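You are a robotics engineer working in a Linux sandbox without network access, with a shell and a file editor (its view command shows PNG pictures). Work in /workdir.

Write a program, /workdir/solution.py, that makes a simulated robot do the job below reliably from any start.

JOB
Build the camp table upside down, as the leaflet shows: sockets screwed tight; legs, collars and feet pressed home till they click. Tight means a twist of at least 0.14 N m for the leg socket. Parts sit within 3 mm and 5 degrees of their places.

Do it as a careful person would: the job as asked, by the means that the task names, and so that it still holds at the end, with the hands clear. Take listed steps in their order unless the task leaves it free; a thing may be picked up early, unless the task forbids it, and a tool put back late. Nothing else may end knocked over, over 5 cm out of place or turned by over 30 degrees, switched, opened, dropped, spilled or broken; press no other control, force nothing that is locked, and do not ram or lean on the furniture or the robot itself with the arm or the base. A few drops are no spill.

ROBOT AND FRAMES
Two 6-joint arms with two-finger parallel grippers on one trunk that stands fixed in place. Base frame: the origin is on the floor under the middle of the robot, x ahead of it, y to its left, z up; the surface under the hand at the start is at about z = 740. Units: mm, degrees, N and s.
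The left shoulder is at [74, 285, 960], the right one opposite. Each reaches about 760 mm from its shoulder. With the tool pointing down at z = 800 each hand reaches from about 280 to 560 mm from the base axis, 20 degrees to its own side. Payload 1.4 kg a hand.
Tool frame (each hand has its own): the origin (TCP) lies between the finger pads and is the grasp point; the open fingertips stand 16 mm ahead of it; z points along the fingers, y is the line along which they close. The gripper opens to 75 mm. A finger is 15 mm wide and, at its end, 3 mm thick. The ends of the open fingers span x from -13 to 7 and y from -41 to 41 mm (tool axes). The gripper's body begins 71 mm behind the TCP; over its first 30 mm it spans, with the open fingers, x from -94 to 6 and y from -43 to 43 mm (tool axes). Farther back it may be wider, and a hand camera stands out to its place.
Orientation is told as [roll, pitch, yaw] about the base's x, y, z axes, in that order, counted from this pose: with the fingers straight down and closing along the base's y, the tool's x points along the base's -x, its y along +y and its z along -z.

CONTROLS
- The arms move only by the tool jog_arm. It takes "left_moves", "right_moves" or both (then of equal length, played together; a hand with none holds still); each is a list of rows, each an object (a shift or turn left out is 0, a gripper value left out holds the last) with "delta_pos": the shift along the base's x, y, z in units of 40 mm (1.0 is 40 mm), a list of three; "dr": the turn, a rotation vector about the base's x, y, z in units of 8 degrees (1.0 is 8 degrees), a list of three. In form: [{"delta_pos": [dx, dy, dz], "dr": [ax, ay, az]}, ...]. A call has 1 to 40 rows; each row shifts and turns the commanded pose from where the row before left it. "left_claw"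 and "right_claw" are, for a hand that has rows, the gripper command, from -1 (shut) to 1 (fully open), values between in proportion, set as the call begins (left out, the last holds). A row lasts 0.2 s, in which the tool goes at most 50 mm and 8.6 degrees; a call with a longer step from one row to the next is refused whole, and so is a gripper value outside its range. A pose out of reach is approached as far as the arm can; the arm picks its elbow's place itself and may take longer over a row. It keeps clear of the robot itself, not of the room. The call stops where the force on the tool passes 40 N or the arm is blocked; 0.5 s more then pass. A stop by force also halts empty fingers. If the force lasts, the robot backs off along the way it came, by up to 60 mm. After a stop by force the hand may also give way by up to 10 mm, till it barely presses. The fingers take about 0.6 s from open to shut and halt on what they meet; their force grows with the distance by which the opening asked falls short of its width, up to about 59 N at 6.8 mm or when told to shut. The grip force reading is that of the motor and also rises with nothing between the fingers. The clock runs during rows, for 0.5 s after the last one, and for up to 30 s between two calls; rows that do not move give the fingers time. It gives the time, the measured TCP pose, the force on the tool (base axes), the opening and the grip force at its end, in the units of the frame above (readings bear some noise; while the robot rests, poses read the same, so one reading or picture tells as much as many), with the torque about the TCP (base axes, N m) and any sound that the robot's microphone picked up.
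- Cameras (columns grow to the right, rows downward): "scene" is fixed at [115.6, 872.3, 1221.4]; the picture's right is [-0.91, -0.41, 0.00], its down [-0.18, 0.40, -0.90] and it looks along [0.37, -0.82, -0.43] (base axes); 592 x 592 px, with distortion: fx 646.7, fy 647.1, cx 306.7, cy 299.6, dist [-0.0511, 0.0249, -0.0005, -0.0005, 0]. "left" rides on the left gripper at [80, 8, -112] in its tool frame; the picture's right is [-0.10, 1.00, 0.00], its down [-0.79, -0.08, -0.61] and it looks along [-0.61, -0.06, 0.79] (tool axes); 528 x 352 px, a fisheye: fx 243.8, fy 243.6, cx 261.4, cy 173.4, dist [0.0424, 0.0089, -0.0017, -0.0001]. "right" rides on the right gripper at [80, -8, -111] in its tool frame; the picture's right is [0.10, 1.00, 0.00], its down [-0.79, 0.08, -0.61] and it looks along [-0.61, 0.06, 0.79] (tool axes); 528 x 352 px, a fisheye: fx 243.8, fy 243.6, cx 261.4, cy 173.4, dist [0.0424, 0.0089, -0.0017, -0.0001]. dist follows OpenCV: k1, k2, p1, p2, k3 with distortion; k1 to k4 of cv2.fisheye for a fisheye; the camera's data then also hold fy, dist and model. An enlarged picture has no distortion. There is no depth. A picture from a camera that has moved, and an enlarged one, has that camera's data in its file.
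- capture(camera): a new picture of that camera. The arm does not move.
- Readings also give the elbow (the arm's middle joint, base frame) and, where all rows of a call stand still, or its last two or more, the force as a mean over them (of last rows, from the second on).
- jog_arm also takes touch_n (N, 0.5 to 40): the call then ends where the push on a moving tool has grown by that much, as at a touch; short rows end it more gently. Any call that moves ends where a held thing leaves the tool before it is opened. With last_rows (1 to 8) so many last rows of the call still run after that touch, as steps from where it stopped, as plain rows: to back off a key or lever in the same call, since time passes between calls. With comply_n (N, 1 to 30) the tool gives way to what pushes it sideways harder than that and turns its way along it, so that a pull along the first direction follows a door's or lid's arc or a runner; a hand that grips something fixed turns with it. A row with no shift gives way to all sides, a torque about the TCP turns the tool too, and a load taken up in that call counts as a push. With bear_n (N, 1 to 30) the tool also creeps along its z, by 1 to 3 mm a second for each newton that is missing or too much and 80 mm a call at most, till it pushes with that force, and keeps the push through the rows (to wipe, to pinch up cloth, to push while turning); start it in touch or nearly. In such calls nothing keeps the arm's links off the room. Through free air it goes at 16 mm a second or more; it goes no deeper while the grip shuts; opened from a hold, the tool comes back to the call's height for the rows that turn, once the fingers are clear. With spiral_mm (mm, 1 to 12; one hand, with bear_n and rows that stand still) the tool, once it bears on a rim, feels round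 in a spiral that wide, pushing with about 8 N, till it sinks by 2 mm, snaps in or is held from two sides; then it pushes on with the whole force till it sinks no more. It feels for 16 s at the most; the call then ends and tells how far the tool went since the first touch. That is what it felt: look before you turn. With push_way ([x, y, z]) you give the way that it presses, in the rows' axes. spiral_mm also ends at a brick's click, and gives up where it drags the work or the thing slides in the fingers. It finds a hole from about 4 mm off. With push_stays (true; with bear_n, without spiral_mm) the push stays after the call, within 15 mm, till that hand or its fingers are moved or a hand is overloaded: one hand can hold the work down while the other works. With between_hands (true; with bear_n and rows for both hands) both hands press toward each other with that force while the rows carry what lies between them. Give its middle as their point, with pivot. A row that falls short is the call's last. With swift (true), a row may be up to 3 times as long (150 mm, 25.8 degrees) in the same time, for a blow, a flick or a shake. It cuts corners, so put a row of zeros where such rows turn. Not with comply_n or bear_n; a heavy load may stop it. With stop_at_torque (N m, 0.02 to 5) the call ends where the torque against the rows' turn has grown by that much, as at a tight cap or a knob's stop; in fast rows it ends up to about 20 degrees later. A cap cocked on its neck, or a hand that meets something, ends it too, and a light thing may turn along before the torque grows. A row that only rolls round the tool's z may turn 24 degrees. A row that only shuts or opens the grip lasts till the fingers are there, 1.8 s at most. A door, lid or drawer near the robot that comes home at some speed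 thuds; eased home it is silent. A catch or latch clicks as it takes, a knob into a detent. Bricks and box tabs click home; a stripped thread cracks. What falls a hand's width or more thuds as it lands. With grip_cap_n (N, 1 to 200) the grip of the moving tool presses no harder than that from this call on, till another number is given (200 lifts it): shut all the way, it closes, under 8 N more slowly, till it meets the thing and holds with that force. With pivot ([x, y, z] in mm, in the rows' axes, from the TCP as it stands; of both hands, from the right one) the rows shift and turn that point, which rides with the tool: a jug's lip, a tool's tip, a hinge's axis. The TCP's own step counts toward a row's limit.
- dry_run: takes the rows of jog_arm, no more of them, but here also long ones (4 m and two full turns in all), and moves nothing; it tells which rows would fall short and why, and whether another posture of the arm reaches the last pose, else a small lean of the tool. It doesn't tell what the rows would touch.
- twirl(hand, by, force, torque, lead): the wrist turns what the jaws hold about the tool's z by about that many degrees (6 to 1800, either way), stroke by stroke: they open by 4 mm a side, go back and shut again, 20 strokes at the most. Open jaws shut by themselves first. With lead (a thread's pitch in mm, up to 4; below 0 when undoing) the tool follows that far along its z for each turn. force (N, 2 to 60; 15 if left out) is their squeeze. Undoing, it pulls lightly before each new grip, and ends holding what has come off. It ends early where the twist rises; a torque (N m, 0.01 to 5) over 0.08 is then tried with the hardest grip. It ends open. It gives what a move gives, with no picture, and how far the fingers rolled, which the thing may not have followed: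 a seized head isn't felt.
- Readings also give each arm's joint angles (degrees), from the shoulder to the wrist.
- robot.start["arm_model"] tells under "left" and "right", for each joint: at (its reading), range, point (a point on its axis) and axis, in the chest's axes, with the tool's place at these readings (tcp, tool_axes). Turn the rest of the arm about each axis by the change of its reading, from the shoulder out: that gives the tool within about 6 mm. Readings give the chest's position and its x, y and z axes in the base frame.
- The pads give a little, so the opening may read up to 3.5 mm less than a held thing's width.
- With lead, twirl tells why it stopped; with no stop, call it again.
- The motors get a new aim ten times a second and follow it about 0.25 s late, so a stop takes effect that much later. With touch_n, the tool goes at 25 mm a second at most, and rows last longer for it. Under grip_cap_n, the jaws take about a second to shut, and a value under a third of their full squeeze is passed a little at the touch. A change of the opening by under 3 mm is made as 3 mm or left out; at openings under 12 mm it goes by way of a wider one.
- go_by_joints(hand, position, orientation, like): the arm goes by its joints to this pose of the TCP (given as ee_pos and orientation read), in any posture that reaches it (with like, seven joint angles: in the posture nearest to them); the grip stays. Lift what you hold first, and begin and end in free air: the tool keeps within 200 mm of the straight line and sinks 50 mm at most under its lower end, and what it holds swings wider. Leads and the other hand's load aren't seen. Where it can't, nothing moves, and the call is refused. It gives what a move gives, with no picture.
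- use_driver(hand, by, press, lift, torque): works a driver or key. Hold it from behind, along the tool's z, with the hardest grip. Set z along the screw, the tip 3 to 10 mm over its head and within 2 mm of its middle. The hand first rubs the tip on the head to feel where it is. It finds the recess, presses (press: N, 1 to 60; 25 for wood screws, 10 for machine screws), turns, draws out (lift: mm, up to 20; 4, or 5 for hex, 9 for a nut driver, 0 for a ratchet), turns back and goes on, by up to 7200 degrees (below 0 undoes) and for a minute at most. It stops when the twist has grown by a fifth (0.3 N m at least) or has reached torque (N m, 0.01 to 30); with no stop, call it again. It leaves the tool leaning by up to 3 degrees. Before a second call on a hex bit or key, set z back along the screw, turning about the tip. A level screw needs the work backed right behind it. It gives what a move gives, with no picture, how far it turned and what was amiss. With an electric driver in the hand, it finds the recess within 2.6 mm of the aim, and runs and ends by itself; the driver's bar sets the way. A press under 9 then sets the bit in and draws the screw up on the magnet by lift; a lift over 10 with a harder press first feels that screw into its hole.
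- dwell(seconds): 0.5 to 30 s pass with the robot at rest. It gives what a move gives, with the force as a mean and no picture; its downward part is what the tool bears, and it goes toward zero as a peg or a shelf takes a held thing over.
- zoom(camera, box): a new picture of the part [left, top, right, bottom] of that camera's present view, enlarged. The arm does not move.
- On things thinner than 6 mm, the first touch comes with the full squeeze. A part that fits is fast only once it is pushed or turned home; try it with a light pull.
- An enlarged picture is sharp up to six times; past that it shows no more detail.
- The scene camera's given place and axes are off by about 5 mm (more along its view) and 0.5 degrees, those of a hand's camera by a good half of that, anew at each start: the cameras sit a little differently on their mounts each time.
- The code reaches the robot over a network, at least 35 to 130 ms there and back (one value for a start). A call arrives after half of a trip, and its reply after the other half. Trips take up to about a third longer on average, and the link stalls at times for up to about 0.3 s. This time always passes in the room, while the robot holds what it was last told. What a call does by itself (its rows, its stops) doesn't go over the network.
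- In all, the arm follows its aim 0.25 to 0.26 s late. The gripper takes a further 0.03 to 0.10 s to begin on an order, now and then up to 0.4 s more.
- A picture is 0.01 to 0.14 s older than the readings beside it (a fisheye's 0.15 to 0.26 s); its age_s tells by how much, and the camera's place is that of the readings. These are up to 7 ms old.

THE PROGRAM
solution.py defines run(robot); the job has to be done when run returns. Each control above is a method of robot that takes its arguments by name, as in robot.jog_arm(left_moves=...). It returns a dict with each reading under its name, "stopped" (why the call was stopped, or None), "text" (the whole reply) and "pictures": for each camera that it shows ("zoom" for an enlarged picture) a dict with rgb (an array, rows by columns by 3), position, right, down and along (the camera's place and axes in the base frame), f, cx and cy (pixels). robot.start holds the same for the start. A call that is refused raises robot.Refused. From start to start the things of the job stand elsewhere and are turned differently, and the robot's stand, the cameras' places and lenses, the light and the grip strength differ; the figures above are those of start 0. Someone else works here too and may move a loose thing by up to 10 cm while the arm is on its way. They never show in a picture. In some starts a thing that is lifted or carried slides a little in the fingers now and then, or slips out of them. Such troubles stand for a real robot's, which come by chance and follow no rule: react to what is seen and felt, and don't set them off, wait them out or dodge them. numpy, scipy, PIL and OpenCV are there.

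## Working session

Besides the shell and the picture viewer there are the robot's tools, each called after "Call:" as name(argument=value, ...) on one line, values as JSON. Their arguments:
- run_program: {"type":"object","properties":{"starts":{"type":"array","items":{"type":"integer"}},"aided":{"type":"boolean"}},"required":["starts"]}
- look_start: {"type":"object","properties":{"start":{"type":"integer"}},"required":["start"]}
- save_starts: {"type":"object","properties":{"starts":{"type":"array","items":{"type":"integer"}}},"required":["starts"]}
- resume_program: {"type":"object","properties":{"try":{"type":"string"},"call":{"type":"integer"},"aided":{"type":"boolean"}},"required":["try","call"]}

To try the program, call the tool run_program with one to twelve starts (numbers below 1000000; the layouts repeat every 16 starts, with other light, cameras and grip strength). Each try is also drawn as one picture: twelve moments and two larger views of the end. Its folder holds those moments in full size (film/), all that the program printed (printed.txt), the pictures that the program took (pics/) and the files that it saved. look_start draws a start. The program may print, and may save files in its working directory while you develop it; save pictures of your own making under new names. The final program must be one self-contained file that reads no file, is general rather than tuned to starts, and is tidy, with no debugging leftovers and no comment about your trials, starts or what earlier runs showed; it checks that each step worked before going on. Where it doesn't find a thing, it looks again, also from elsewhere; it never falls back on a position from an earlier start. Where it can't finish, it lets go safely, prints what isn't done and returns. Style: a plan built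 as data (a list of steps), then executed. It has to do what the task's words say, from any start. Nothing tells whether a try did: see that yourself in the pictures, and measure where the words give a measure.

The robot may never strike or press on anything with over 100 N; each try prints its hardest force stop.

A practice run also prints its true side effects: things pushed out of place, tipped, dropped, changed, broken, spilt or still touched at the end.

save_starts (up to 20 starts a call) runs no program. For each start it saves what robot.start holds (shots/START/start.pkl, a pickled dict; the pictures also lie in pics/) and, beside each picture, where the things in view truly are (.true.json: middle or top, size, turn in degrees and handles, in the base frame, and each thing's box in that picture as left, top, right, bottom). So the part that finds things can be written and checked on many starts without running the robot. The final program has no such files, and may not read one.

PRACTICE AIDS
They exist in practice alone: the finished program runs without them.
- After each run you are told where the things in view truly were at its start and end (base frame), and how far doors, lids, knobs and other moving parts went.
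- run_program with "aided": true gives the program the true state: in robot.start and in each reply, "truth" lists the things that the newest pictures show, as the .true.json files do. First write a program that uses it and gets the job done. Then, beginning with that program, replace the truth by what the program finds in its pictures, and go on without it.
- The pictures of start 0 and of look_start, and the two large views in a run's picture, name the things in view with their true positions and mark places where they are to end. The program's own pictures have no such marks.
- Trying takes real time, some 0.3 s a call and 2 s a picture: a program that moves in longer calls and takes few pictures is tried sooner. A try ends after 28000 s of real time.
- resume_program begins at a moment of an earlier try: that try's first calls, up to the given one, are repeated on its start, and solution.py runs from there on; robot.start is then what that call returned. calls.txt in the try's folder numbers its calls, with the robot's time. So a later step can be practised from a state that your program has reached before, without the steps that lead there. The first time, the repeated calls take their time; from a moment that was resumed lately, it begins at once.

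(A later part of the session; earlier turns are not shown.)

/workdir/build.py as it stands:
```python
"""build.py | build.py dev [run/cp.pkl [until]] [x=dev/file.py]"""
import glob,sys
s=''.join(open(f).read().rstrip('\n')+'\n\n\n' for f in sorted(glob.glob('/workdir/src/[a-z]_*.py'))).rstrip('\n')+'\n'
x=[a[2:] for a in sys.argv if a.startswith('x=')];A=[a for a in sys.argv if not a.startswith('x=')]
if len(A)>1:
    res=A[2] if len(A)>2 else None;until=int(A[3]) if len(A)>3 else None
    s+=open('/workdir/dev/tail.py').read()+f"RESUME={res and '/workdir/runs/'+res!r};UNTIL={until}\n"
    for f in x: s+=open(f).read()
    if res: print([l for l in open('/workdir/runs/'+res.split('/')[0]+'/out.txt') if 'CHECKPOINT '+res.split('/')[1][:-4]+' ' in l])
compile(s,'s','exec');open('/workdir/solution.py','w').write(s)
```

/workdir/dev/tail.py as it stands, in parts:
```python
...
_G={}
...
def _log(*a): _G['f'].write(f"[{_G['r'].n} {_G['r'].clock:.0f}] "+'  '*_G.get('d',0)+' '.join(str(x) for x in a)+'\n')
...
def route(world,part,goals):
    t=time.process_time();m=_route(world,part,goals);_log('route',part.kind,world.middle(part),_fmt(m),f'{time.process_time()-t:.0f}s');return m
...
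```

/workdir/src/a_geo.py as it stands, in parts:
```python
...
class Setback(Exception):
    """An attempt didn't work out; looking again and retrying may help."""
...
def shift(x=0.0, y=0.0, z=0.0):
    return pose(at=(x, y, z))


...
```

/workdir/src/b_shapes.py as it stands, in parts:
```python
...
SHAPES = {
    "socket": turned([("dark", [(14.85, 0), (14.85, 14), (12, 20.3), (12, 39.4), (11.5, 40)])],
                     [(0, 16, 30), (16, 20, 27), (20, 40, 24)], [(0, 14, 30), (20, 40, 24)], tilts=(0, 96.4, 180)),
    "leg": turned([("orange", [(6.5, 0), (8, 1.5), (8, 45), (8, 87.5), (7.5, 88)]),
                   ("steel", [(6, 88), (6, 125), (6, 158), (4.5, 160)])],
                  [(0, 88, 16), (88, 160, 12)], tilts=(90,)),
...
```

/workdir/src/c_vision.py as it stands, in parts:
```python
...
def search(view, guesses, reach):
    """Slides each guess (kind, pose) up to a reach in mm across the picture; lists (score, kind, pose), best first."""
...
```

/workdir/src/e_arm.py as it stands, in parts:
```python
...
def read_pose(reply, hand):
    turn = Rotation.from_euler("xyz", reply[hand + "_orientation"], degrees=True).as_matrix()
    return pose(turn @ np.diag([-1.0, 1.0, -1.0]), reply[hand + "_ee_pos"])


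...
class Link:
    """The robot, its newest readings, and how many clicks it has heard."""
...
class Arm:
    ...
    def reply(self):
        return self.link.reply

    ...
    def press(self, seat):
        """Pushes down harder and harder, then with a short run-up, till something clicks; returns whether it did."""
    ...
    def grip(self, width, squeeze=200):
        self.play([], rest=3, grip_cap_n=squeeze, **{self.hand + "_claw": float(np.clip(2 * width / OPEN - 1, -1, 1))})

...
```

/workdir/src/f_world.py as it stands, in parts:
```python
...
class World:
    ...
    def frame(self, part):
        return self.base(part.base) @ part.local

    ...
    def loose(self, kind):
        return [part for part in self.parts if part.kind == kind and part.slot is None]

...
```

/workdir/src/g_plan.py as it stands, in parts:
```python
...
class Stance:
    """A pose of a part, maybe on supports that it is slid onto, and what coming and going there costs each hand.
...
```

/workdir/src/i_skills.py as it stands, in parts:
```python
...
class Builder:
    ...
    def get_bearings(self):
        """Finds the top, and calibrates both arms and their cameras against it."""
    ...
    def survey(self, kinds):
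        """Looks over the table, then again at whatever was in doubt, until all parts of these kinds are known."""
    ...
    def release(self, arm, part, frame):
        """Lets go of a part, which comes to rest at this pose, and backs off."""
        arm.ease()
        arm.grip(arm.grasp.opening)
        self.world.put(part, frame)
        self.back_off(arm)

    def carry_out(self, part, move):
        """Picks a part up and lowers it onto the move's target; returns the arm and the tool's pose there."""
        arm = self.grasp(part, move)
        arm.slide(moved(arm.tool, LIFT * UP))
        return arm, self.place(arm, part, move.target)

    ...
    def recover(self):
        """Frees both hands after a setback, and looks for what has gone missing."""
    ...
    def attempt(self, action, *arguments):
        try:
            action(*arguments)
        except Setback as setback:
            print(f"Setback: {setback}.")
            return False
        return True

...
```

```bash
cd /workdir; cat > /tmp/g.py <<'E'
import re,glob
for s in (32,33,34,35,37,39,41,42,43):
    L=open(f'/workdir/runs/028_start{s}/out.txt').read().split('\n')
    cur=None
    for l in L:
        if 'grasp <foot' in l:
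            if cur: print(cur)
            cur=f"{s} "+re.sub(r'\s+',' ',l)[:62]+' '
            last=None
        elif 'grasp <' in l or 'CHECKPOINT' in l:
            if cur: print(cur)
            cur=None
        elif cur and (m:=re.search(r'\[(\d+) (\d+)\]\s+\. (\w+) .* w ([\d.]+)',l)):
            w=float(m[4])
            if w<30 and (last is None or abs(w-last)>0.5): cur+=f"{m[3]}@{m[1]}:{w} ";last=w
            if 'snap' in l: cur+='SNAP '
E
python /tmp/g.py
```

```text
32 [1111 1904] grasp <foot board None> M(left ga40+ w23 [-6.1 0.  grip@1119:17.1 seek@1131:21.5 SNAP 
32 [1144 1953] grasp <foot board None> M(right ga30+ w23 [-4.7 0. grip@1152:16.8 
32 [1237 2065] grasp <foot board None> M(left ga20+ w23 [-3.2 0.  grip@1246:17.4 seek@1261:21.8 SNAP 
32 [1277 2124] grasp <foot board None> M(right ga20+ w23 [-3.2 0. grip@1287:17.1 seek@1300:21.5 SNAP 
33 [1263 2780] grasp <foot board None> M(left ga40+ w23 [-6.1 0.  grip@1272:16.7 seek@1283:21.3 SNAP 
33 [1297 2833] grasp <foot board None> M(right ga30+ w23 [-4.7 0. grip@1305:16.3 
33 [1384 2936] grasp <foot board None> M(left ga40+ w23 [-6.1 0.  grip@1393:16.9 seek@1415:16.3 
33 [1475 3057] grasp <foot board None> M(right ga30+ w23 [-4.7 0. grip@1484:16.9 
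33 [1564 3165] grasp <foot board None> M(left ga30+ w23 [-4.7 0.  grip@1574:17.3 seek@1587:16.7 
33 [1652 3276] grasp <foot board None> M(left ga40+ w23 [-6.1 0.  grip@1659:16.9 
34 [971 1718] grasp <foot board None> M(right ga20+ w23 [-3.2 0.  grip@980:17.3 
34 [991 1748] grasp <foot board None> M(left ga50+ w23 [-7.3 0. 2 grip@1003:17.3 seek@1017:21.6 SNAP 
34 [1034 1811] grasp <foot board None> M(right ga50+ w23 [-7.3 0. grip@1044:17.0 
34 [1129 1918] grasp <foot board None> M(right ga20+ w23 [-3.2 0. grip@1137:17.0 
34 [1212 2011] grasp <foot board None> M(left ga30+ w23 [-3. 0. 2 grip@1222:17.0 
34 [1300 2112] grasp <foot top None> M(right ga20+ w23 [-0.7 0. 2 grip@1308:17.0 
34 [1385 2209] grasp <foot board None> M(left ga20+ w23 [-3.2 0.  grip@1395:17.8 seek@1448:17.0 
35 [1113 1967] grasp <foot board None> M(right ga50+ w23 [-7.3 0. grip@1121:17.0 
35 [1133 2010] grasp <foot board None> M(left ga40+ w23 [-6.1 0.  grip@1143:17.0 seek@1155:21.5 SNAP 
35 [1172 2067] grasp <foot board None> M(right ga30+ w23 [-4.7 0. grip@1181:17.4 
35 [1260 2175] grasp <foot board None> M(right ga40+ w23 [-6.1 0. grip@1267:17.4 
35 [1357 2291] grasp <foot board None> M(right ga20+ w23 [-3.2 0. grip@1365:16.6 seek@1376:21.1 SNAP 
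35 [1391 2334] grasp <foot board None> M(right ga40+ w23 [-3.9 0. grip@1400:17.0 
35 [1478 2444] grasp <foot board None> M(right ga40+ w23 [-6.1 0. grip@1489:17.4 slide@1494:21.5 SNAP 
37 [1220 2215] grasp <foot board None> M(left ga30+ w23 [-3. 0. 2 grip@1230:17.3 
37 [1310 2324] grasp <foot board None> M(left ga30+ w23 [-4.7 0.  grip@1317:17.3 seek@1330:21.2 SNAP 
37 [1342 2368] grasp <foot board None> M(left ga40+ w23 [-6.1 0.  grip@1363:17.6 seek@1376:16.9 
37 [1438 2479] grasp <foot top None> M(left ga30+ w23 [-4.7 0. 26 grip@1445:17.3 seek@1461:21.2 SNAP 
37 [1475 2523] grasp <foot board None> M(left ga50+ w23 [-7.3 0.  grip@1485:17.6 
39 [999 1654] grasp <foot board None> M(right ga40+ w23 [-6.1 0.  
39 [1015 1682] grasp <foot board None> M(right ga40+ w23 [-6.1 0. grip@1024:17.2 
39 [1112 1795] grasp <foot board None> M(right ga30+ w23 [-4.7 0. grip@1120:16.8 
39 [1198 1900] grasp <foot board None> M(right ga30+ w23 [-3. 0.  grip@1205:16.8 
39 [1282 1997] grasp <foot board None> M(left ga30+ w23 [-3. 0. 2 grip@1293:16.8 
39 [1375 2108] grasp <foot board None> M(right ga10+ w23 [-1.6 0. grip@1383:16.8 
39 [1460 2212] grasp <foot board None> M(right ga30+ w23 [-3. 0.  grip@1467:16.8 seek@1483:21.2 SNAP 
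39 [1496 2257] grasp <foot board None> M(left ga40+ w23 [-3.9 0.  grip@1504:16.8 
41 [1139 2177] grasp <foot board None> M(left ga40+ w23 [-6.1 0.  grip@1150:17.0 seek@1163:21.5 SNAP 
41 [1176 2235] grasp <foot board None> M(right ga20+ w23 [-3.2 0. grip@1185:16.8 
41 [1260 2337] grasp <foot board None> M(left ga40+ w23 [-6.1 0.  
41 [1262 2344] grasp <foot board None> M(right ga10+ w23 [-1.6 0. grip@1273:17.0 
41 [1349 2453] grasp <foot board None> M(right ga20+ w23 [-3.2 0. grip@1356:16.5 seek@1370:21.0 SNAP 
41 [1380 2493] grasp <foot board None> M(left ga50+ w23 [-4.6 0.  
41 [1397 2522] grasp <foot board None> M(right ga20+ w23 [-3.2 0. grip@1405:17.0 seek@1417:21.5 SNAP 
42 [1215 1978] grasp <foot board None> M(right ga30+ w23 [-4.7 0. grip@1224:16.6 
42 [1235 2007] grasp <foot board None> M(left ga40+ w23 [-6.1 0.  grip@1248:16.6 seek@1262:21.5 SNAP 
42 [1276 2063] grasp <foot board None> M(right ga30+ w23 [-4.7 0. grip@1287:16.6 seek@1298:21.5 SNAP 
42 [1309 2107] grasp <foot board None> M(right ga50+ w23 [-7.3 0. grip@1320:17.4 seek@1349:21.8 SNAP 
43 [1194 1952] grasp <foot board None> M(left ga50+ w23 [-7.3 0.  grip@1202:17.0 seek@1216:21.2 SNAP 
43 [1233 2008] grasp <foot board None> M(right ga20+ w23 [-3.2 0. grip@1244:17.4 seek@1258:21.6 SNAP 
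43 [1273 2059] grasp <foot board None> M(right ga40+ w23 [-6.1 0. grip@1281:17.6 seek@1294:17.0 
43 [1365 2166] grasp <foot board None> M(right ga20+ w23 [-3.2 0. grip@1375:17.0 seek@1389:21.6 SNAP 
```

```bash
cd /workdir; cat > dev/x5.py <<'E'

_call=Link.call
def _call2(self,control,**a):
    o=_call(self,control,**a)
    if _G.get('verbose'):
        h=_G['verbose'];_log('   w',control,[k for k in a if 'moves' in k],self.reply[h+'_grip_width'],self.reply[h+'_finger_force'],read_pose(self.reply,h)[:3,3])
    return o
Link.call=_call2
def _run(r):
    b=Builder(r);b.get_bearings();b.survey(['foot']);W=b.world
    legs=[p for p in W.parts if p.kind=='leg']
    caps=[(5,20,10,3),(8,4,14,20)][os.getcwd()[-1] in '13579']
    for cap,leg,foot in zip(caps,legs,W.loose('foot')):
        def one():
            SHAPES['foot'].squeeze=cap;leg.slot=None
            F=W.frame(leg)@shift(z=146)
            goals=[Stance(W,foot,F,supports=[leg],force=16)]
            moves=route(W,foot,goals)
            if len(moves)!=1: raise Setback('no direct route')
            _G['verbose']=moves[0].hand;_log('CAP',cap)
            arm,seat=b.carry_out(foot,moves[0])
            arm.grip(0,30)
            done=arm.press(seat);_log('DONE',done)
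            b.release(arm,foot,F);foot.slot=9
        if not b.attempt(one):
            _G['verbose']=None;b.recover()
        _G['verbose']=None
E
python build.py dev x=dev/x5.py
```

```text
(no output)
```

Call:
run_program(starts=[0,11])

```text
start 0: the program ran to its end; ended at 369 s after 237 calls; force stops 0; side effects: none; picture: runs/029_start0/film.png
truly, at the start (base frame, mm): long brace middle [435.0, 435.0, 763.0], turned 0.0 degrees; short brace middle [435.0, 319.0, 763.0], turned 0.0 degrees; long brace middle [435.0, 377.0, 763.0], turned 0.0 degrees; short brace middle [435.0, 261.0, 763.0], turned 0.0 degrees; leg socket middle [369.0, -227.0, 765.0], turned 128.0 degrees; table leg middle [550.0, -162.0, 831.0], turned -90.0 degrees; lock collar middle [374.0, -164.0, 757.0], turned 56.0 degrees; rubber foot middle [465.0, -162.0, 762.0], turned -90.0 degrees; leg socket middle [516.0, -404.0, 754.0], turned 124.0 degrees; table leg middle [550.0, -219.0, 831.0], turned -90.0 degrees; lock collar middle [440.0, -224.0, 757.0], turned 167.0 degrees; rubber foot middle [570.0, -423.0, 751.0], turned -133.0 degrees; leg socket middle [628.0, -298.0, 754.0], turned -20.0 degrees; table leg middle [550.0, -276.0, 831.0], turned -90.0 degrees; lock collar middle [443.0, -318.0, 757.0], turned 43.0 degrees; rubber foot middle [512.0, -288.0, 762.0], turned -141.0 degrees
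truly, at the end (base frame, mm): long brace middle [435.0, 435.0, 763.0], turned 0.0 degrees; short brace middle [435.0, 319.0, 763.0], turned 0.0 degrees; long brace middle [435.0, 377.0, 763.0], turned 0.0 degrees; short brace middle [435.0, 261.0, 763.0], turned 0.0 degrees; leg socket middle [369.0, -227.0, 765.0], turned 128.0 degrees; table leg middle [550.0, -162.0, 831.0], turned -90.0 degrees; lock collar middle [374.0, -164.0, 757.0], turned 56.0 degrees; rubber foot middle [432.0, -154.0, 762.0], turned -89.0 degrees; leg socket middle [516.0, -404.0, 754.0], turned 124.0 degrees; table leg middle [550.0, -219.0, 831.0], turned -90.0 degrees; lock collar middle [440.0, -224.0, 757.0], turned 167.0 degrees; rubber foot middle [570.0, -423.0, 751.0], turned -133.0 degrees; leg socket middle [628.0, -298.0, 754.0], turned -20.0 degrees; table leg middle [550.0, -276.0, 831.0], turned -90.0 degrees; lock collar middle [443.0, -318.0, 757.0], turned 43.0 degrees; rubber foot middle [535.0, -299.0, 761.0], turned -54.0 degrees

start 11: the program ran to its end; ended at 320 s after 209 calls; force stops 0; side effects: none; picture: runs/029_start11/film.png
truly, at the start (base frame, mm): long brace middle [435.0, 385.0, 763.0], turned 0.0 degrees; short brace middle [435.0, 269.0, 763.0], turned 0.0 degrees; long brace middle [435.0, 327.0, 763.0], turned 0.0 degrees; short brace middle [435.0, 211.0, 763.0], turned 0.0 degrees; leg socket middle [237.0, -100.0, 760.0], turned 167.0 degrees; table leg middle [550.0, -212.0, 831.0], turned -90.0 degrees; lock collar middle [371.0, -220.0, 757.0], turned -92.0 degrees; rubber foot middle [481.0, -204.0, 762.0], turned -90.0 degrees; leg socket middle [615.0, -301.0, 754.0], turned -50.0 degrees; table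 leg middle [550.0, -269.0, 831.0], turned -90.0 degrees; lock collar middle [588.0, -489.0, 746.0], turned 20.0 degrees; rubber foot middle [608.0, -398.0, 751.0], turned -3.0 degrees; leg socket middle [298.0, -294.0, 765.0], turned -44.0 degrees; table leg middle [550.0, -326.0, 831.0], turned -90.0 degrees; lock collar middle [390.0, -326.0, 757.0], turned -90.0 degrees; rubber foot middle [465.0, -326.0, 762.0], turned -90.0 degrees
truly, at the end (base frame, mm): long brace middle [435.0, 385.0, 763.0], turned 0.0 degrees; short brace middle [435.0, 269.0, 763.0], turned 0.0 degrees; long brace middle [435.0, 327.0, 763.0], turned 0.0 degrees; short brace middle [435.0, 211.0, 763.0], turned 0.0 degrees; leg socket middle [237.0, -100.0, 760.0], turned 167.0 degrees; table leg middle [550.0, -212.0, 831.0], turned -90.0 degrees; lock collar middle [371.0, -220.0, 757.0], turned -92.0 degrees; rubber foot middle [550.0, -269.0, 907.0], turned -99.0 degrees; leg socket middle [615.0, -301.0, 754.0], turned -50.0 degrees; table leg middle [550.0, -269.0, 831.0], turned -91.0 degrees; lock collar middle [588.0, -489.0, 746.0], turned 20.0 degrees; rubber foot middle [608.0, -398.0, 751.0], turned -3.0 degrees; leg socket middle [301.0, -292.0, 765.0], turned 23.0 degrees; table leg middle [550.0, -326.0, 831.0], turned -90.0 degrees; lock collar middle [390.0, -326.0, 757.0], turned -90.0 degrees; rubber foot middle [550.0, -212.0, 907.0], turned -76.0 degrees
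```

```bash
cd /workdir; for s in 0 11; do echo == $s; grep -e 'CAP' -e '    w ' -e DONE -e FAILED -e snap -e 'seek \[' -e 'gauge ' -e CRASH runs/029_start$s/out.txt | sed -e 's/  */ /g' | cut -c1-130 | awk '{k=$4 $6 $7; print}' | head -90; done
```

```text
== 0
[62 85] CAP 5
[63 122] w jog_arm ['right_moves'] 37.0 0.1 [ 417.3 -397.9 850.5]
[64 125] w jog_arm ['right_moves'] 37.0 0.0 [ 464.8 -337.6 802.9]
[65 125] w capture [] 37.0 0.0 [ 464.8 -337.6 802.9]
[66 125] w zoom [] 37.0 0.0 [ 464.8 -337.6 802.9]
[67 125] w capture [] 37.0 0.0 [ 464.8 -337.6 802.9]
[68 125] w zoom [] 37.0 0.0 [ 464.8 -337.6 802.9]
[69 129] w jog_arm ['right_moves'] 37.0 0.0 [ 489. -336.6 867.1]
[70 129] w capture [] 37.0 0.0 [ 489. -336.6 867.1]
[71 129] w zoom [] 37.0 0.0 [ 489. -336.6 867.1]
[72 134] w jog_arm ['right_moves'] 37.0 0.1 [ 481.3 -373.1 858.5]
[73 134] w capture [] 37.0 0.1 [ 481.3 -373.1 858.5]
[74 134] w zoom [] 37.0 0.1 [ 481.3 -373.1 858.5]
[74 134] FAILED one a foot isn't where it should be
[88 136] CAP 20
[89 170] w jog_arm ['right_moves'] 37.0 0.1 [ 481.8 -374.6 849.6]
[90 174] w jog_arm ['right_moves'] 37.0 0.1 [ 446.3 -170.4 803.4]
[91 174] w capture [] 37.0 0.1 [ 446.3 -170.4 803.4]
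[92 174] w zoom [] 37.0 0.1 [ 446.3 -170.4 803.4]
[93 177] w jog_arm ['right_moves'] 37.0 0.2 [ 456.2 -165.3 792.5]
[94 178] w jog_arm ['right_moves'] 37.0 0.1 [ 451.9 -167.5 790.8]
[95 179] w jog_arm ['right_moves'] 37.0 0.0 [ 463.2 -163.3 772.8]
[96 182] w jog_arm ['right_moves'] 17.2 15.8 [ 466.1 -163.3 774. ]
[97 183] w jog_arm ['right_moves'] 16.8 16.4 [ 466.1 -164.3 806.4]
[98 186] w jog_arm ['right_moves'] 16.8 16.7 [ 545.5 -219.1 949.5]
[99 186] w capture [] 16.8 16.7 [ 545.5 -219.1 949.5]
[100 186] w zoom [] 16.8 16.7 [ 545.5 -219.1 949.5]
[101 188] w jog_arm ['right_moves'] 16.8 16.7 [ 545.8 -219.1 946.6]
[102 189] w jog_arm ['right_moves'] 16.8 16.1 [ 547.2 -219.4 951.3]
[102 189] gauge right <foot right None> [<leg board None>]
[103 193] w jog_arm ['left_moves'] 16.8 16.5 [ 547.3 -219.4 951.7]
[104 193] w capture [] 16.8 16.5 [ 547.3 -219.4 951.7]
[105 193] w zoom [] 16.8 16.5 [ 547.3 -219.4 951.7]
[106 193] w zoom [] 16.8 16.5 [ 547.3 -219.4 951.7]
[107 196] w jog_arm ['right_moves'] 16.8 16.5 [ 549.7 -217.6 938.7]
[107 196] seek [ 552.2 -208.3 937.4]
[108 197] w jog_arm ['right_moves'] 16.8 16.5 [ 553. -217.9 934.5]
[108 197] . seek [ 555.5 -207.8 937.8] lag [-0.2 1.1 0. -3.4 -0.5 -3.8] F [1. 0. 1.3] Mz 0.0 w 16.8
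[109 198] w jog_arm ['right_moves'] 16.8 16.8 [ 550. -217.2 934.2]
[109 198] . seek [ 552.6 -207.1 937.4] lag [-0.3 1.3 -0.2 -3.6 -1.7 -5.3] F [-4.7 -1.6 -0.6] Mz 0.07 w 16.8
[110 199] w jog_arm ['right_moves'] 16.8 15.8 [ 550.1 -218.9 934.4]
[110 199] . seek [ 552.7 -208.8 937.6] lag [-0.4 1.7 0.1 -5.2 -0.9 -7.4] F [-0.3 -0.1 1.6] Mz -0.02 w 16.8
[111 200] w jog_arm ['right_moves'] 16.8 16.6 [ 550. -218.5 934.1]
[111 200] . seek [ 552.6 -208.4 937.3] lag [-0.4 2.2 -0.1 -6.6 -1.2 -9. ] F [1.5 1.4 4.6] Mz -0.03 w 16.8
[112 201] w jog_arm ['right_moves'] 16.8 17.0 [ 549.7 -218.7 934.5]
[112 201] . seek [ 552.3 -208.6 937.7] lag [ -0.4 2.5 -0.1 -8. -1.2 -11.2] F [4.8 0.6 3.7] Mz 0.02 w 16.8
[113 202] w jog_arm ['right_moves'] 16.8 16.4 [ 549.3 -217.2 934.2]
[113 202] . seek [ 551.9 -207.1 937.4] lag [ -0.6 2.5 0. -7. -2.6 -10.9] F [-0.2 -0.1 1.1] Mz 0.01 w 16.8
[114 203] w jog_arm ['right_moves'] 16.8 17.1 [ 549.2 -217.3 934.5]
[114 203] . seek [ 551.8 -207.2 937.7] lag [ -0.6 2.6 0.1 -7.5 -2.6 -11.2] F [ 0.7 -0.1 1.4] Mz 0.02 w 16.8
[115 204] w jog_arm ['right_moves'] 16.8 16.6 [ 549.5 -219.4 934.2]
[115 204] . seek [ 552.1 -209.3 937.5] lag [ -0.8 2.5 -0.3 -7.2 -2.4 -10.9] F [-1.2 0. 2.6] Mz -0.06 w 16.8
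[116 205] w jog_arm ['right_moves'] 16.8 16.6 [ 549.4 -217.8 934.1]
[116 205] . seek [ 552. -207.7 937.3] lag [ -0.8 2.5 -0.1 -6.5 -1.9 -10.8] F [-0.6 0.1 1.4] Mz 0.02 w 16.8
[117 206] w jog_arm ['right_moves'] 16.8 16.4 [ 548.8 -219.3 934.3]
[117 206] . seek [ 551.4 -209.2 937.6] lag [ -0.7 2.9 -0.1 -7.4 -1.8 -10.9] F [ 1.1 -0.3 3.6] Mz 0.0 w 16.8
[118 207] w jog_arm ['right_moves'] 16.8 16.5 [ 550. -219.8 934.4]
[118 207] . seek [ 552.7 -209.7 937.6] lag [ -0.7 2.5 -0.1 -5.9 -1. -11.1] F [-2.6 -0.6 1.4] Mz -0.01 w 16.8
[119 208] w jog_arm ['right_moves'] 16.8 16.1 [ 549.7 -217.1 934.4]
[119 208] . seek [ 552.3 -207. 937.6] lag [ -0.8 2.6 -0.2 -7.7 -1.1 -11.1] F [ 1.1 -0.5 2.9] Mz 0.01 w 16.8
[120 209] w jog_arm ['right_moves'] 16.8 15.8 [ 551.9 -217.6 934.7]
[121 210] w jog_arm ['right_moves'] 16.8 16.4 [ 549.3 -219.3 947.2]
[121 210] gauge right <foot right None> [<leg board None>]
[122 212] w jog_arm ['left_moves'] 16.8 16.3 [ 549.3 -219.3 947.2]
[123 212] w capture [] 16.8 16.3 [ 549.3 -219.3 947.2]
[124 212] w zoom [] 16.8 16.3 [ 549.3 -219.3 947.2]
[125 212] w zoom [] 16.8 16.3 [ 549.3 -219.3 947.2]
[126 214] w jog_arm ['right_moves'] 16.8 16.5 [ 549.2 -219.6 937.1]
[126 214] seek [ 552.8 -209.1 937.1]
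[127 215] w jog_arm ['right_moves'] 16.8 16.2 [ 552.7 -217.9 934.7]
[127 215] . seek [ 555.3 -207.7 938.1] lag [ 0.1 0.8 -0.2 -2.6 -1.3 -4.5] F [ 0.9 -1.3 1.7] Mz 0.0 w 16.8
[128 216] w jog_arm ['right_moves'] 16.8 16.5 [ 551.3 -218.3 934.4]
[128 216] . seek [ 553.9 -208.1 937.8] lag [-0.2 0.9 -0.2 -3.9 -1.9 -6.1] F [-1.1 -0.4 0.1] Mz 0.01 w 16.8
[129 217] w jog_arm ['right_moves'] 16.8 16.6 [ 550.8 -219.2 934.4]
[129 217] . seek [ 553.4 -209. 937.8] lag [ 0. 1.6 -0.1 -5.4 -1.8 -8. ] F [1. 0.9 1.6] Mz -0.02 w 16.8
[130 218] w jog_arm ['right_moves'] 16.8 17.0 [ 550.2 -219.5 933.7]
[130 218] . seek [ 552.9 -209.4 937.1] lag [-0.2 1.9 -0.1 -6.4 -1.8 -9.1] F [-2.8 -0.2 1.5] Mz 0.01 w 16.8
[131 219] w jog_arm ['right_moves'] 16.8 16.1 [ 550.7 -218.7 934. ]
[131 219] . seek [ 553.3 -208.5 937.4] lag [ -0.1 2.6 0. -8.3 -2.7 -11.3] F [0.5 0.7 3. ] Mz -0.01 w 16.8
[132 220] w jog_arm ['right_moves'] 16.8 16.2 [ 550. -219.4 934.1]
[132 220] . seek [ 552.7 -209.2 937.5] lag [ -0. 2.2 -0.2 -7.4 -2.4 -11.3] F [-0.3 -0.4 2. ] Mz 0.0 w 16.8
[133 221] w jog_arm ['right_moves'] 16.8 15.9 [ 549.4 -218.3 934.2]
[133 221] . seek [ 552. -208.2 937.6] lag [ -0.2 2.6 -0.3 -7.5 -2.9 -11.5] F [ 1.3 -0.1 3.5] Mz 0.0 w 16.8
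[134 222] w jog_arm ['right_moves'] 16.8 16.1 [ 548.8 -220. 934.4]
[134 222] . seek [ 551.5 -209.9 937.8] lag [ -0.1 2. -0.2 -6.1 -2.9 -11.6] F [-0.5 -0.1 1.4] Mz -0.01 w 16.8
[135 223] w jog_arm ['right_moves'] 16.8 15.8 [ 550.6 -218.2 934.1]
[135 223] . seek [ 553.2 -208. 937.5] lag [ -0.2 2.3 -0.1 -6.6 -2.8 -11.4] F [-0.7 -0.6 1.9] Mz 0.0 w 16.8
[136 224] w jog_arm ['right_moves'] 16.8 16.4 [ 549.5 -219.9 934.7]
[136 224] . seek [ 552.2 -209.8 938.1] lag [ -0.3 2.4 0.1 -7.4 -2.7 -12. ] F [3.5 1. 2.3] Mz -0.01 w 16.8
[137 225] w jog_arm ['right_moves'] 16.8 16.2 [ 550.2 -220. 934.1]
== 11
[70 116] CAP 8
[71 144] w jog_arm ['right_moves'] 37.1 0.0 [ 511.8 -451.4 891.5]
[72 146] w jog_arm ['right_moves'] 37.1 0.0 [ 446.9 -321.4 794.5]
[73 146] w capture [] 37.1 0.0 [ 446.9 -321.4 794.5]
[74 146] w zoom [] 37.1 0.0 [ 446.9 -321.4 794.5]
[75 149] w jog_arm ['right_moves'] 37.1 0.0 [ 453.6 -322.9 787.1]
[76 150] w jog_arm ['right_moves'] 37.1 0.1 [ 451.4 -321.7 784. ]
[77 151] w jog_arm ['right_moves'] 37.1 0.0 [ 462. -323. 768.9]
[78 152] w jog_arm ['right_moves'] 37.1 0.0 [ 463.4 -323.1 764.9]
[79 155] w jog_arm ['right_moves'] 19.7 5.8 [ 464.8 -323.6 765. ]
[80 156] w jog_arm ['right_moves'] 19.7 6.7 [ 464.6 -323.9 797.6]
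[81 159] w jog_arm ['right_moves'] 19.7 5.6 [ 545.8 -214.4 939.7]
[82 159] w capture [] 19.7 5.6 [ 545.8 -214.4 939.7]
[83 159] w zoom [] 19.7 5.6 [ 545.8 -214.4 939.7]
[84 161] w jog_arm ['right_moves'] 19.7 5.9 [ 547.6 -213.5 938.9]
[84 161] gauge right <foot right None> [<leg board None>]
[85 165] w jog_arm ['left_moves'] 19.7 6.0 [ 547.6 -213.5 938.9]
[86 165] w capture [] 19.7 6.0 [ 547.6 -213.5 938.9]
[87 165] w zoom [] 19.7 6.0 [ 547.6 -213.5 938.9]
[88 165] w zoom [] 19.7 6.0 [ 547.6 -213.5 938.9]
[89 167] w jog_arm ['right_moves'] 19.7 5.5 [ 548.1 -214. 929.8]
[89 167] seek [ 554.8 -198.7 934.3]
[90 168] w jog_arm ['right_moves'] 21.2 13.6 [ 548.7 -214. 923.4]
[90 168] . seek [ 555.3 -199.3 932.1] lag [ 0.2 0.2 -0.3 -0.5 0.6 -1.3] F [ 1. -0.6 -0.4] Mz -0.01 w 21.2
[91 169] w jog_arm ['right_moves'] 21.9 8.5 [ 546.1 -214.6 919.5]
[91 169] . seek [ 552.9 -199.9 927.9] lag [ 0.4 -0.3 -0.2 1. 1. 0.8] F [-3.6 -0.1 -2.3] Mz -0.04 w 21.9
[92 170] w jog_arm ['right_moves'] 21.9 8.6 [ 548.7 -212.7 917.5]
[92 170] . seek [ 555.3 -197.9 926.2] lag [ 0.5 0.1 -0.2 -0.5 -0.7 0.8] F [-2.6 -0.5 -1. ] Mz 0.02 w 21.9
[93 172] w jog_arm ['right_moves'] 21.9 8.4 [ 550.5 -212.6 911.5]
[94 173] w jog_arm ['right_moves'] 21.9 8.0 [ 552.4 -211.8 911.4]
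[95 174] w jog_arm ['right_moves'] 21.9 9.0 [ 552.8 -211.6 910.9]
[96 175] w jog_arm ['right_moves'] 21.4 25.1 [ 553. -211.9 911. ]
[97 176] w jog_arm ['right_moves'] 21.4 25.5 [ 548.5 -213.3 911.9]
[98 177] w jog_arm ['right_moves'] 21.4 25.8 [ 549.2 -213.4 910.8]
[99 178] w jog_arm ['right_moves'] 21.4 25.8 [ 550.4 -213.2 910.5]
[100 179] w jog_arm ['right_moves'] 21.4 25.9 [ 550.2 -213.6 909.5]
[101 180] w jog_arm ['right_moves'] 21.4 25.5 [ 550.7 -212.6 908.9]
[102 182] w jog_arm ['right_moves'] 21.4 27.2 [ 550.6 -215.2 907.7]
[102 182] . press [ 557.2 -200.3 916.5] lag [ -1.6 15.3 -0.3 -52.7 -7.6 -63.1] F [-2.4 -0.9 14.4] Mz 0.0 w 21.4 heard: snap
[102 182] DONE True
[103 183] w jog_arm ['right_moves'] 21.4 27.2 [ 554. -212.8 913.1]
[104 185] w jog_arm ['right_moves'] 36.6 0.2 [ 554.1 -213.5 914.8]
[105 186] w jog_arm ['right_moves'] 36.6 0.0 [ 531.8 -217.3 938.9]
[105 186] CAP 4
[106 188] w jog_arm ['right_moves'] 36.6 0.1 [ 531.7 -217.2 938.9]
[107 192] w jog_arm ['left_moves'] 36.6 0.1 [ 531.6 -217.1 938.9]
[108 195] w jog_arm ['right_moves'] 36.6 0.0 [ 460.9 -208.9 800.1]
[109 195] w capture [] 36.6 0.0 [ 460.9 -208.9 800.1]
[110 195] w zoom [] 36.6 0.0 [ 460.9 -208.9 800.1]
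[111 197] w jog_arm ['right_moves'] 36.6 0.2 [ 468.4 -209.8 786. ]
[112 198] w jog_arm ['right_moves'] 36.6 0.1 [ 477.1 -208.1 764.3]
[113 199] w jog_arm ['right_moves'] 36.6 0.0 [ 478. -208.4 765.6]
[114 202] w jog_arm ['right_moves'] 19.7 5.4 [ 479.5 -207.3 765.8]
[115 203] w jog_arm ['right_moves'] 19.7 5.5 [ 479.7 -208.1 798.1]
[116 206] w jog_arm ['right_moves'] 19.7 4.9 [ 543.9 -266.1 945.4]
[117 206] w capture [] 19.7 4.9 [ 543.9 -266.1 945.4]
[118 206] w zoom [] 19.7 4.9 [ 543.9 -266.1 945.4]
[119 208] w jog_arm ['right_moves'] 19.7 4.7 [ 547. -267.9 941.4]
[119 208] gauge right <foot right None> [<leg board None>]
[120 213] w jog_arm ['left_moves'] 19.7 6.0 [ 547.1 -267.6 941.4]
[121 214] w jog_arm ['left_moves'] 19.7 5.2 [ 547.2 -268. 941.5]
[122 214] w capture [] 19.7 5.2 [ 547.2 -268. 941.5]
[123 214] w zoom [] 19.7 5.2 [ 547.2 -268. 941.5]
[124 214] w zoom [] 19.7 5.2 [ 547.2 -268. 941.5]
[125 216] w jog_arm ['right_moves'] 19.7 5.2 [ 549.2 -269.4 929.1]
[126 217] w jog_arm ['right_moves'] 19.7 5.4 [ 547.2 -269.7 929. ]
[127 218] w jog_arm ['right_moves'] 19.7 5.2 [ 550.1 -268.4 931. ]
[128 219] w jog_arm ['right_moves'] 19.7 4.8 [ 546.9 -269.8 930.1]
[128 219] seek [ 556.5 -256.7 935.8]
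[129 220] w jog_arm ['right_moves'] 19.7 5.0 [ 550.7 -268.3 927. ]
[129 220] . seek [ 558.8 -255.6 935.8] lag [-0. 0.6 -0.3 -2.5 -1. -3.4] F [-0.7 -0.5 -0.3] Mz 0.0 w 19.7
[130 222] w jog_arm ['right_moves'] 21.8 7.1 [ 546.6 -270.4 922.4]
[130 222] . seek [ 555.1 -257.8 930.7] lag [ 0.2 -0.2 0.2 -0.9 0.4 -0.4] F [ 0.6 -0.2 0.6] Mz 0.01 w 21.8
[131 223] w jog_arm ['right_moves'] 21.8 7.3 [ 549. -270.8 921.3]
[131 223] . seek [ 557.4 -258.2 929.8] lag [ 0.2 0.1 0.2 -2.3 0.9 -0.1] F [ 0.1 0.1 -0.4] Mz 0.01 w 21.8
[132 224] w jog_arm ['right_moves'] 21.8 7.3 [ 551. -268.5 916.9]
[133 225] w jog_arm ['right_moves'] 21.8 7.1 [ 550.4 -268.9 914.5]
[134 226] w jog_arm ['right_moves'] 21.8 7.2 [ 554.6 -268.7 912.2]
[135 228] w jog_arm ['right_moves'] 21.2 26.6 [ 554.6 -268.7 912.1]
[136 229] w jog_arm ['right_moves'] 21.2 27.0 [ 549.2 -269.4 912.3]
[137 230] w jog_arm ['right_moves'] 21.2 27.6 [ 550.5 -269.6 911.6]
[138 231] w jog_arm ['right_moves'] 21.2 27.1 [ 552.1 -269.6 910.8]
[139 232] w jog_arm ['right_moves'] 21.2 27.2 [ 551.9 -269.7 910.5]
[140 233] w jog_arm ['right_moves'] 21.2 26.8 [ 552.6 -271. 909.6]
[141 234] w jog_arm ['right_moves'] 21.2 27.1 [ 551.2 -271.9 908.7]
[141 234] . press [ 559.5 -259.2 917.5] lag [ -0.2 15.7 -0.2 -55. -1.3 -63.9] F [ 0.3 0.3 15.7] Mz 0.0 w 21.2 heard: snap
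[141 234] DONE True
[142 235] w jog_arm ['right_moves'] 21.2 27.1 [ 554.1 -270.6 912.1]
[143 237] w jog_arm ['right_moves'] 37.2 0.0 [ 554.6 -269.9 914.3]
[144 238] w jog_arm ['right_moves'] 37.2 0.1 [ 532.6 -272.2 939.1]
```

```bash
cd /workdir; cat > /tmp/h.py <<'E'
import re,glob,collections,sys
import numpy as np
low=collections.defaultdict(list);pr=collections.defaultdict(list)
for f in sorted(glob.glob(f'/workdir/runs/{sys.argv[1]}_start*/out.txt')):
    s=f.split('start')[1].split('/')[0];L=[re.sub(r'\s+',' ',l) for l in open(f)]
    kind=None;sk=False
    for i,l in enumerate(L):
        if m:=re.search(r'\] place \w+ <(.*?) (left|right) ',l): kind=m[1];sk=False
        if '] seek [' in l: sk=True
        if '] lower [' in l and sk:
            j=next(k for k in range(i+1,i+40) if '] = ' in L[k] or 'SETBACK' in L[k])
            if '= ' in L[j]: low[kind].append(round(float(L[j].split('= ')[1])))
        if m:=re.search(r'\] press \[ ?([-\d.]+) +([-\d.]+)',l):
            j=next(k for k in range(i+1,i+60) if '] = ' in L[k] or 'SETBACK' in L[k])
            rows=[x for x in L[i+1:j] if '. press' in x];F=[float(re.search(r'F \[.*? ([-\d.]+) ?\]',x)[1]) for x in rows]
            taps=sum('. ease' in x for x in L[i+1:j])
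            pr[kind].append(f"{s}:x{float(m[1]):.0f} F{max(F or [0]):.0f} t{taps}{'' if 'True' in L[j] else ' FAIL'}")
for k,v in low.items(): print(k,sorted(collections.Counter(v).items()))
for k,v in pr.items(): print(k,'; '.join(x for x in v if 't0' not in x or 'FAIL' in x),'| plain',sum('t0' in x for x in v))
E
python /tmp/h.py 028; cat /tmp/c.py
```

```text
socket [(2, 1), (3, 25), (4, 11), (5, 2), (6, 1), (10, 1)]
leg [(-1, 1), (0, 12), (1, 20), (2, 2), (18, 2), (19, 2), (20, 1)]
long brace [(-2, 1), (-1, 1), (0, 10), (1, 2), (3, 1), (6, 1), (47, 1), (58, 1), (62, 1), (64, 1), (70, 1)]
short brace [(-1, 7), (0, 6), (3, 1), (6, 1), (20, 1), (23, 1), (31, 1), (47, 1), (59, 1)]
collar [(-1, 1), (0, 27), (1, 3), (10, 1), (43, 1)]
foot [(-1, 9), (0, 15), (1, 2)]
leg 34:x624 F8 t1; 34:x465 F13 t1; 35:x586 F15 t1; 35:x420 F13 t1; 38:x413 F13 t1; 39:x651 F11 t3 FAIL; 42:x402 F13 t1 | plain 30
collar 33:x534 F22 t1; 34:x625 F14 t2; 34:x454 F14 t3; 35:x581 F15 t1; 35:x517 F20 t1; 37:x474 F18 t1; 37:x306 F18 t1; 38:x548 F15 t3 FAIL; 38:x490 F25 t1; 38:x296 F17 t3 FAIL; 39:x563 F18 t1; 39:x492 F21 t1; 40:x565 F15 t1; 42:x563 F19 t2; 42:x497 F20 t1; 42:x396 F12 t1; 43:x532 F16 t1 | plain 16
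foot 34:x614 F13 t2; 35:x577 F14 t1; 42:x555 F14 t1; 42:x390 F10 t1; 43:x530 F15 t1 | plain 21
socket  | plain 2
exec(open('/workdir/dev/base.py').read())
import re
for s in (35,41,43):
    L=open(f'/workdir/runs/028_start{s}/out.txt').read().split('\n')
    cp=[re.search(r'cp\d+',L[i-1]).group() for i,l in enumerate(L) if 'perform collar/3' in l and 'CHECK' in L[i-1]][-1]
    b=load(f'028_start{s}/{cp}.pkl');W=b.world;print(s,cp,b.belief.value('top'))
    for p in W.parts:
        if p.kind in STOCK and p.kind not in('leg',): print('  ',p.kind,p.slot,p.done,W.middle(p).round(),round(angle(W.frame(p)[:3,2],UP)))
    for p in W.loose('collar'):
        st=Stance(W,p,W.frame(p));print(' start',[round(st.best(h)[0],2) for h in HANDS])
        for slot in(2,3):
            g=b.goals(p,Step('collar',slot,'press'))[0];print(' goal',slot,g.frame[:3,3],[round(g.best(h)[0],2) for h in HANDS])
```

```bash
cd /workdir; for s in 39 42; do echo == $s; grep -e 'screw socket' -e 'obs [lr]' -e 'press leg' runs/028_start$s/out.txt | awk '/screw socket/{print "\n" $0; next} /press leg/{exit} {for(i=1;i<=NF;i++) if($i=="top"){s=""; for(j=i+1;j<=NF&&$j!="board";j++) s=s " " $j; gsub(/[\[\]]/,"",s); split(s,a," "); printf("(%.0f %.0f %.0f)", a[1],a[2],a[3])}}'; echo; done
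```

```text
== 39
(0 548 -54)(-1 540 -58)(-1 540 -60)(-1 540 -60)(-1 542 -61)(-1 541 -59)(-2 538 -61)(-2 537 -62)(-2 538 -61)(-2 537 -62)(-2 537 -62)(-2 538 -62)(-2 538 -62)
[58 108]   screw socket/1
(-2 538 -62)(-2 538 -63)(-2 538 -63)(-1 538 -62)(-2 538 -64)(-2 538 -62)(-2 537 -61)(-2 538 -62)(-2 537 -62)(-2 538 -62)(-2 537 -61)(-2 536 -60)(-1 535 -60)(-2 536 -60)(-2 536 -60)(-2 536 -59)(-2 536 -58)(-1 532 -55)(-3 526 -51)
[206 378]   screw socket/3
(-3 526 -51)(-3 526 -51)(-3 526 -51)(-3 526 -51)(-3 525 -50)(-3 526 -48)(-4 525 -48)(-4 525 -45)(-4 525 -45)(-4 525 -46)(-4 525 -45)(-4 524 -44)(-4 524 -44)(-4 524 -44)(-4 524 -44)(-4 524 -44)(-4 524 -44)(-5 522 -46)(-9 512 -50)
[326 601]   screw socket/0
(-9 512 -51)(-9 512 -52)(-9 512 -52)(-9 512 -52)(-9 512 -52)(-9 512 -53)(-9 513 -52)(-10 512 -54)(-9 512 -54)(-10 511 -55)(-10 511 -55)(-10 511 -55)(-10 511 -55)(-10 510 -55)(-10 513 -63)(-10 513 -64)(-10 513 -64)(-10 513 -64)(-10 513 -64)(-10 513 -64)(-14 522 -60)
[469 854]   screw socket/2
(-14 522 -60)(-14 523 -59)(-14 523 -59)(-14 523 -59)(-14 523 -59)(-14 523 -59)(-14 523 -59)(-14 525 -60)(-14 523 -61)(-14 523 -60)(-14 523 -60)(-14 523 -60)(-14 522 -59)(-14 522 -59)(-14 522 -59)(-14 522 -59)(-14 522 -59)(-14 523 -58)(-15 524 -58)(-16 525 -58)(-20 531 -64)
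== 42
(-3 484 32)(-2 484 40)(-0 478 44)(-0 479 45)(-0 479 45)(-0 480 45)(-0 481 47)(0 483 50)(0 484 51)(0 483 52)(0 483 52)(0 483 52)(0 483 53)(0 484 53)(0 484 53)(0 484 53)
[100 249]   screw socket/1
(0 484 53)(0 484 53)(0 483 53)(0 483 53)(1 483 54)(0 483 54)(0 482 53)
[150 324]   screw socket/3
(0 482 53)(0 483 53)(0 483 53)(0 483 53)(1 484 54)(0 484 54)(0 483 58)(0 482 60)(-0 482 61)(0 482 61)(-0 482 61)(0 482 61)(-2 479 69)(-2 479 70)(-4 476 70)(-8 467 67)
[252 520]   screw socket/0
(-8 467 67)(-8 467 66)(-8 467 66)(-8 467 66)(-8 467 66)(-8 467 66)(-8 467 66)(-8 468 65)(-8 468 65)(-8 468 65)(-8 466 64)(-9 466 64)(-9 466 64)(-9 466 64)(-9 466 64)(-9 466 64)(-11 470 66)
[381 753]   screw socket/2
(-11 470 66)(-11 470 66)(-11 470 67)(-11 470 67)(-11 470 67)(-11 470 67)(-11 470 66)(-11 470 67)(-11 470 66)(-11 470 66)(-11 470 66)(-11 469 67)(-11 469 66)(-11 470 66)(-11 470 67)(-11 470 67)(-13 472 65)(-17 480 57)
[500 974]   screw socket/1
(-17 480 57)(-17 480 57)(-17 480 57)(-17 480 57)(-17 480 57)(-17 480 57)(-17 479 58)(-17 479 58)(-17 478 60)(-17 477 60)(-17 477 60)(-17 476 60)(-16 476 60)(-16 476 61)(-16 476 61)(-16 475 61)(-16 474 63)(-15 474 63)(-16 474 64)(-15 474 64)(-16 474 64)(-16 474 64)(-16 474 64)(-16 474 64)(-16 474 64)(-14 470 72)(-17 460 75)
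```

```bash
cd /workdir; cat > /tmp/i.py <<'E'
import re,glob,collections,sys
for f in sorted(glob.glob(f'/workdir/runs/{sys.argv[1]}_start*/out.txt')):
    s=f.split('start')[1].split('/')[0];L=[re.sub(r'\s+',' ',l) for l in open(f)]
    kind=None;sk=False
    for i,l in enumerate(L):
        if m:=re.search(r'\] place \w+ <(.*?) (left|right) ',l): kind=m[1];sk=False
        if '] grasp <' in l: g=l[:110]
        if '] seek [' in l: sk=True
        if '] lower [' in l and sk:
            j=next(k for k in range(i+1,i+40) if '] = ' in L[k] or 'SETBACK' in L[k])
            if '= ' in L[j] and float(L[j].split('= ')[1])>7:
                print(s,kind,L[j].strip(),g)
                for x in [x for x in L[j:j+40] if re.search('refit|SETBACK|snap|perform',x)][:2]: print('     ',x[:140])
E
python /tmp/i.py 028
```

```text
33 socket [317 630] = 10.12 [291 595] grasp <socket top None> M(right ga60+ w24 [-8.2 0. 39.1] S[497. -36.9 756.2]t0) 
      [322 634] refit socket [500.7 -37.4 781. ] tilt 0.0 q0.86 v1.0 moved [-0. 0. -0. 0.8 -0. 1.2] 
33 long brace [937 1692] = 62.00 [903 1640] grasp <long brace board None> M(left ga15+ w7 [-0. 2.5 14.4] S[507.9 86.2 860.5]t0) 
      [945 1712] refit long brace [505.4 85.3 914.7] tilt 0.6 q0.40 v0.4 moved [ 0.6 -0.1 -0.1 -0.1 0.4 49.1] 
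      [945 1712] SETBACK a long brace isn't where it should be 
37 leg [555 1086] = 20.02 [521 1036] grasp <leg board None> M(left ga70+ w16 [-8.9 0. 82.2] S[519.6 354.5 774.5]t0) 
      [563 1103] refit socket [ 614. -104.8 754.3] tilt 96.5 q0.29 v0.3 moved [ 0.2 0. 8.3 -16.8 0.5 0.6] 
      [565 1103] refit socket [ 613.5 -104.7 754.6] tilt 96.5 q0.29 v0.3 moved [ 0.3 0. 8.2 -17.2 0.6 0.9] 
38 long brace [797 1358] = 57.97 [734 1281] grasp <long brace board None> M(left ga15+ w7 [-2.3 0. 13.7] S[380.3 86.1 861. ]t0) 
      [805 1369] refit long brace [380.3 84.2 922.5] tilt 3.7 q0.43 v0.5 moved [ 3.6 -0.9 -0. -0.7 -0.7 56.7] 
      [808 1373] refit long brace [380.1 83.7 912.8] tilt 2.8 q0.82 v0.3 moved [ 2.7 -0.7 0.3 -0.6 -0.9 47. ] 
38 long brace [826 1406] = 63.88 [818 1388] grasp <long brace top 2> M(left ga21+ w7 [-2.9 -2.8 15.6] S[381.2 82.3 927.1]t2) 
      [834 1419] refit long brace [380.5 83.5 922.4] tilt 7.3 q0.82 v0.3 moved [ 7. -1.8 -0.4 0.5 -0.9 56.5] 
      [834 1419] SETBACK the long brace is stuck on the legs 
38 long brace [848 1445] = 46.54 [839 1428] grasp <long brace top 2> M(right ga15- w7 [46.3 -0. 13.7] S[380.4 82.6 916.3]t8) 
      [856 1457] refit long brace [380.2 81.2 927.2] tilt 3.0 q0.44 v0.9 moved [ 3. -0.7 -0.3 0.9 -1. 61.3] 
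      [856 1457] SETBACK the long brace is stuck on the legs 
38 short brace [890 1499] = 30.97 [856 1457] grasp <short brace board None> M(left ga33+ w7 [-6.4 2.9 15.7] S[430.2 -64.6 870.9]t0) 
      [895 1503] refit short brace [430.9 -62.8 889.3] tilt 1.9 q0.49 v0.9 moved [ 0.5 1.8 0.1 -1.2 0.7 13.7] 
      [895 1503] SETBACK the short brace is stuck on the legs 
38 short brace [932 1548] = 59.19 [895 1503] grasp <short brace board None> M(left ga15+ w7 [-2.3 0. 13.7] S[495.7 188.6 870.7]t0) 
      [937 1552] refit short brace [495.1 189.4 928.9] tilt 4.2 q0.38 v0.7 moved [ 1. 4.1 -0. 0.9 -0.1 53.2] 
      [941 1559] refit short brace [493.8 190.7 923.1] tilt 0.3 q0.32 v0.8 moved [ 0. 0.3 0. -0.1 0.2 47.5] 
38 short brace [957 1582] = 23.42 [948 1568] grasp <short brace top 0> M(right ga30- w7 [ 4.5 -0. 12.9] S[430.3 -63.4 893.7]t5) 
      [966 1596] refit short brace [429.8 -64.5 894.4] tilt 4.9 q0.71 v0.8 moved [ 1.2 4.8 0. -0.2 0.1 18.8] 
      [966 1596] SETBACK the short brace is stuck on the legs 
38 short brace [978 1610] = 46.60 [970 1599] grasp <short brace top 1> M(left ga15+ w7 [-2.3 0. 13.7] S[494.3 187.7 915.8]t2) 
      [986 1622] refit short brace [493. 190.3 936.3] tilt 1.2 q0.40 v0.8 moved [ 0.3 1.2 -0. -1. 0.3 60.5] 
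      [989 1626] refit short brace [495.3 189.4 929.7] tilt 5.3 q0.35 v0.9 moved [ 1.2 5.1 -0.1 1.3 -0.7 53.9] 
38 short brace [1064 2244] = 20.34 [1057 2233] grasp <short brace top 0> M(right ga15+ w7 [-2.3 0. 13.7] S[ 409.3 -131.3 890.9]t4) 
      [1072 2256] refit short brace [ 409.2 -131.7 893.9] tilt 3.3 q0.68 v0.8 moved [ 0.8 3.2 0.1 -0. 0.1 18. ] 
      [1072 2256] SETBACK the short brace is stuck on the legs 
38 collar [1145 2812] = 42.82 [1123 2755] grasp <collar board None> M(right ga50+ w22 [-7.3 0. 18.2] S[553.9 100.8 881.8]t0) 
      [1161 2830] SETBACK the collar didn't click 
      [1161 2830] FAILED _perform2 collar/1 the collar didn't click 
38 collar [1467 3695] = 10.49 [1439 3662] grasp <collar board None> M(right ga40+ w22 [-6.1 0. 19.4] S[ 300.7 -201.6 881.6]t0) 
      [1487 3718] SETBACK the collar didn't click 
      [1487 3718] FAILED _perform2 collar/2 the collar didn't click 
39 leg [614 1122] = 18.40 [586 1081] grasp <leg board None> M(right ga60+ w16 [-8.2 0. 60.4] S[654.5 30.1 776.1]t0) 
      [629 1141] SETBACK the leg didn't click 
      [629 1141] FAILED _perform2 leg/1 the leg didn't click 
41 leg [698 1537] = 17.94 [663 1490] grasp <leg board None> M(left ga40+ w16 [-6.1 0. 86.3] S[480.6 209.7 777.2]t0) 
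      [701 1541] . press [473.2 218.9 862.7] lag [ 1.7 5.3 0.5 -20.1 5.5 -27.4] F [-2.2 1.6 9.2] Mz 0.0 w 14.5 heard: snap 
      [704 1545] perform leg/0 
42 leg [698 1301] = 19.02 [667 1255] grasp <leg board None> M(left ga70+ w16 [-8.9 0. 82.2] S[578.9 175.2 776.1]t0) 
      [700 1303] . press [565.9 170.3 859.7] lag [ 0.9 4.5 -1.3 -9.2 0.3 -19.6] F [-1.3 -1.3 2.5] Mz -0.03 w 14.8 heard: snap 
      [703 1307] perform leg/0 
42 long brace [854 1512] = 70.26 [820 1468] grasp <long brace board None> M(left ga30+ w7 [-0. -5.3 14.2] S[539.9 50.1 861.3]t0) 
      [859 1516] refit long brace [539.9 49.6 875.5] tilt 2.3 q0.39 v0.6 moved [ 2.2 -0.6 -0.3 0.7 -0.5 9.9] 
      [863 1524] refit long brace [536.1 50.6 864.9] tilt 0.7 q0.49 v0.8 moved [-0.7 0.2 0.1 0.2 -0.2 -0.7] 
43 leg [689 1299] = 19.43 [656 1249] grasp <leg board None> M(left ga70+ w16 [-8.9 0. 82.2] S[543.2 113.9 776.2]t0) 
      [691 1301] . press [529.7 107.9 856.3] lag [ 2.7 4.2 -1.3 -10.7 5.1 -17.9] F [0. 0. 2.5] Mz 0.07 w 14.5 heard: snap 
      [694 1305] perform leg/0 
```

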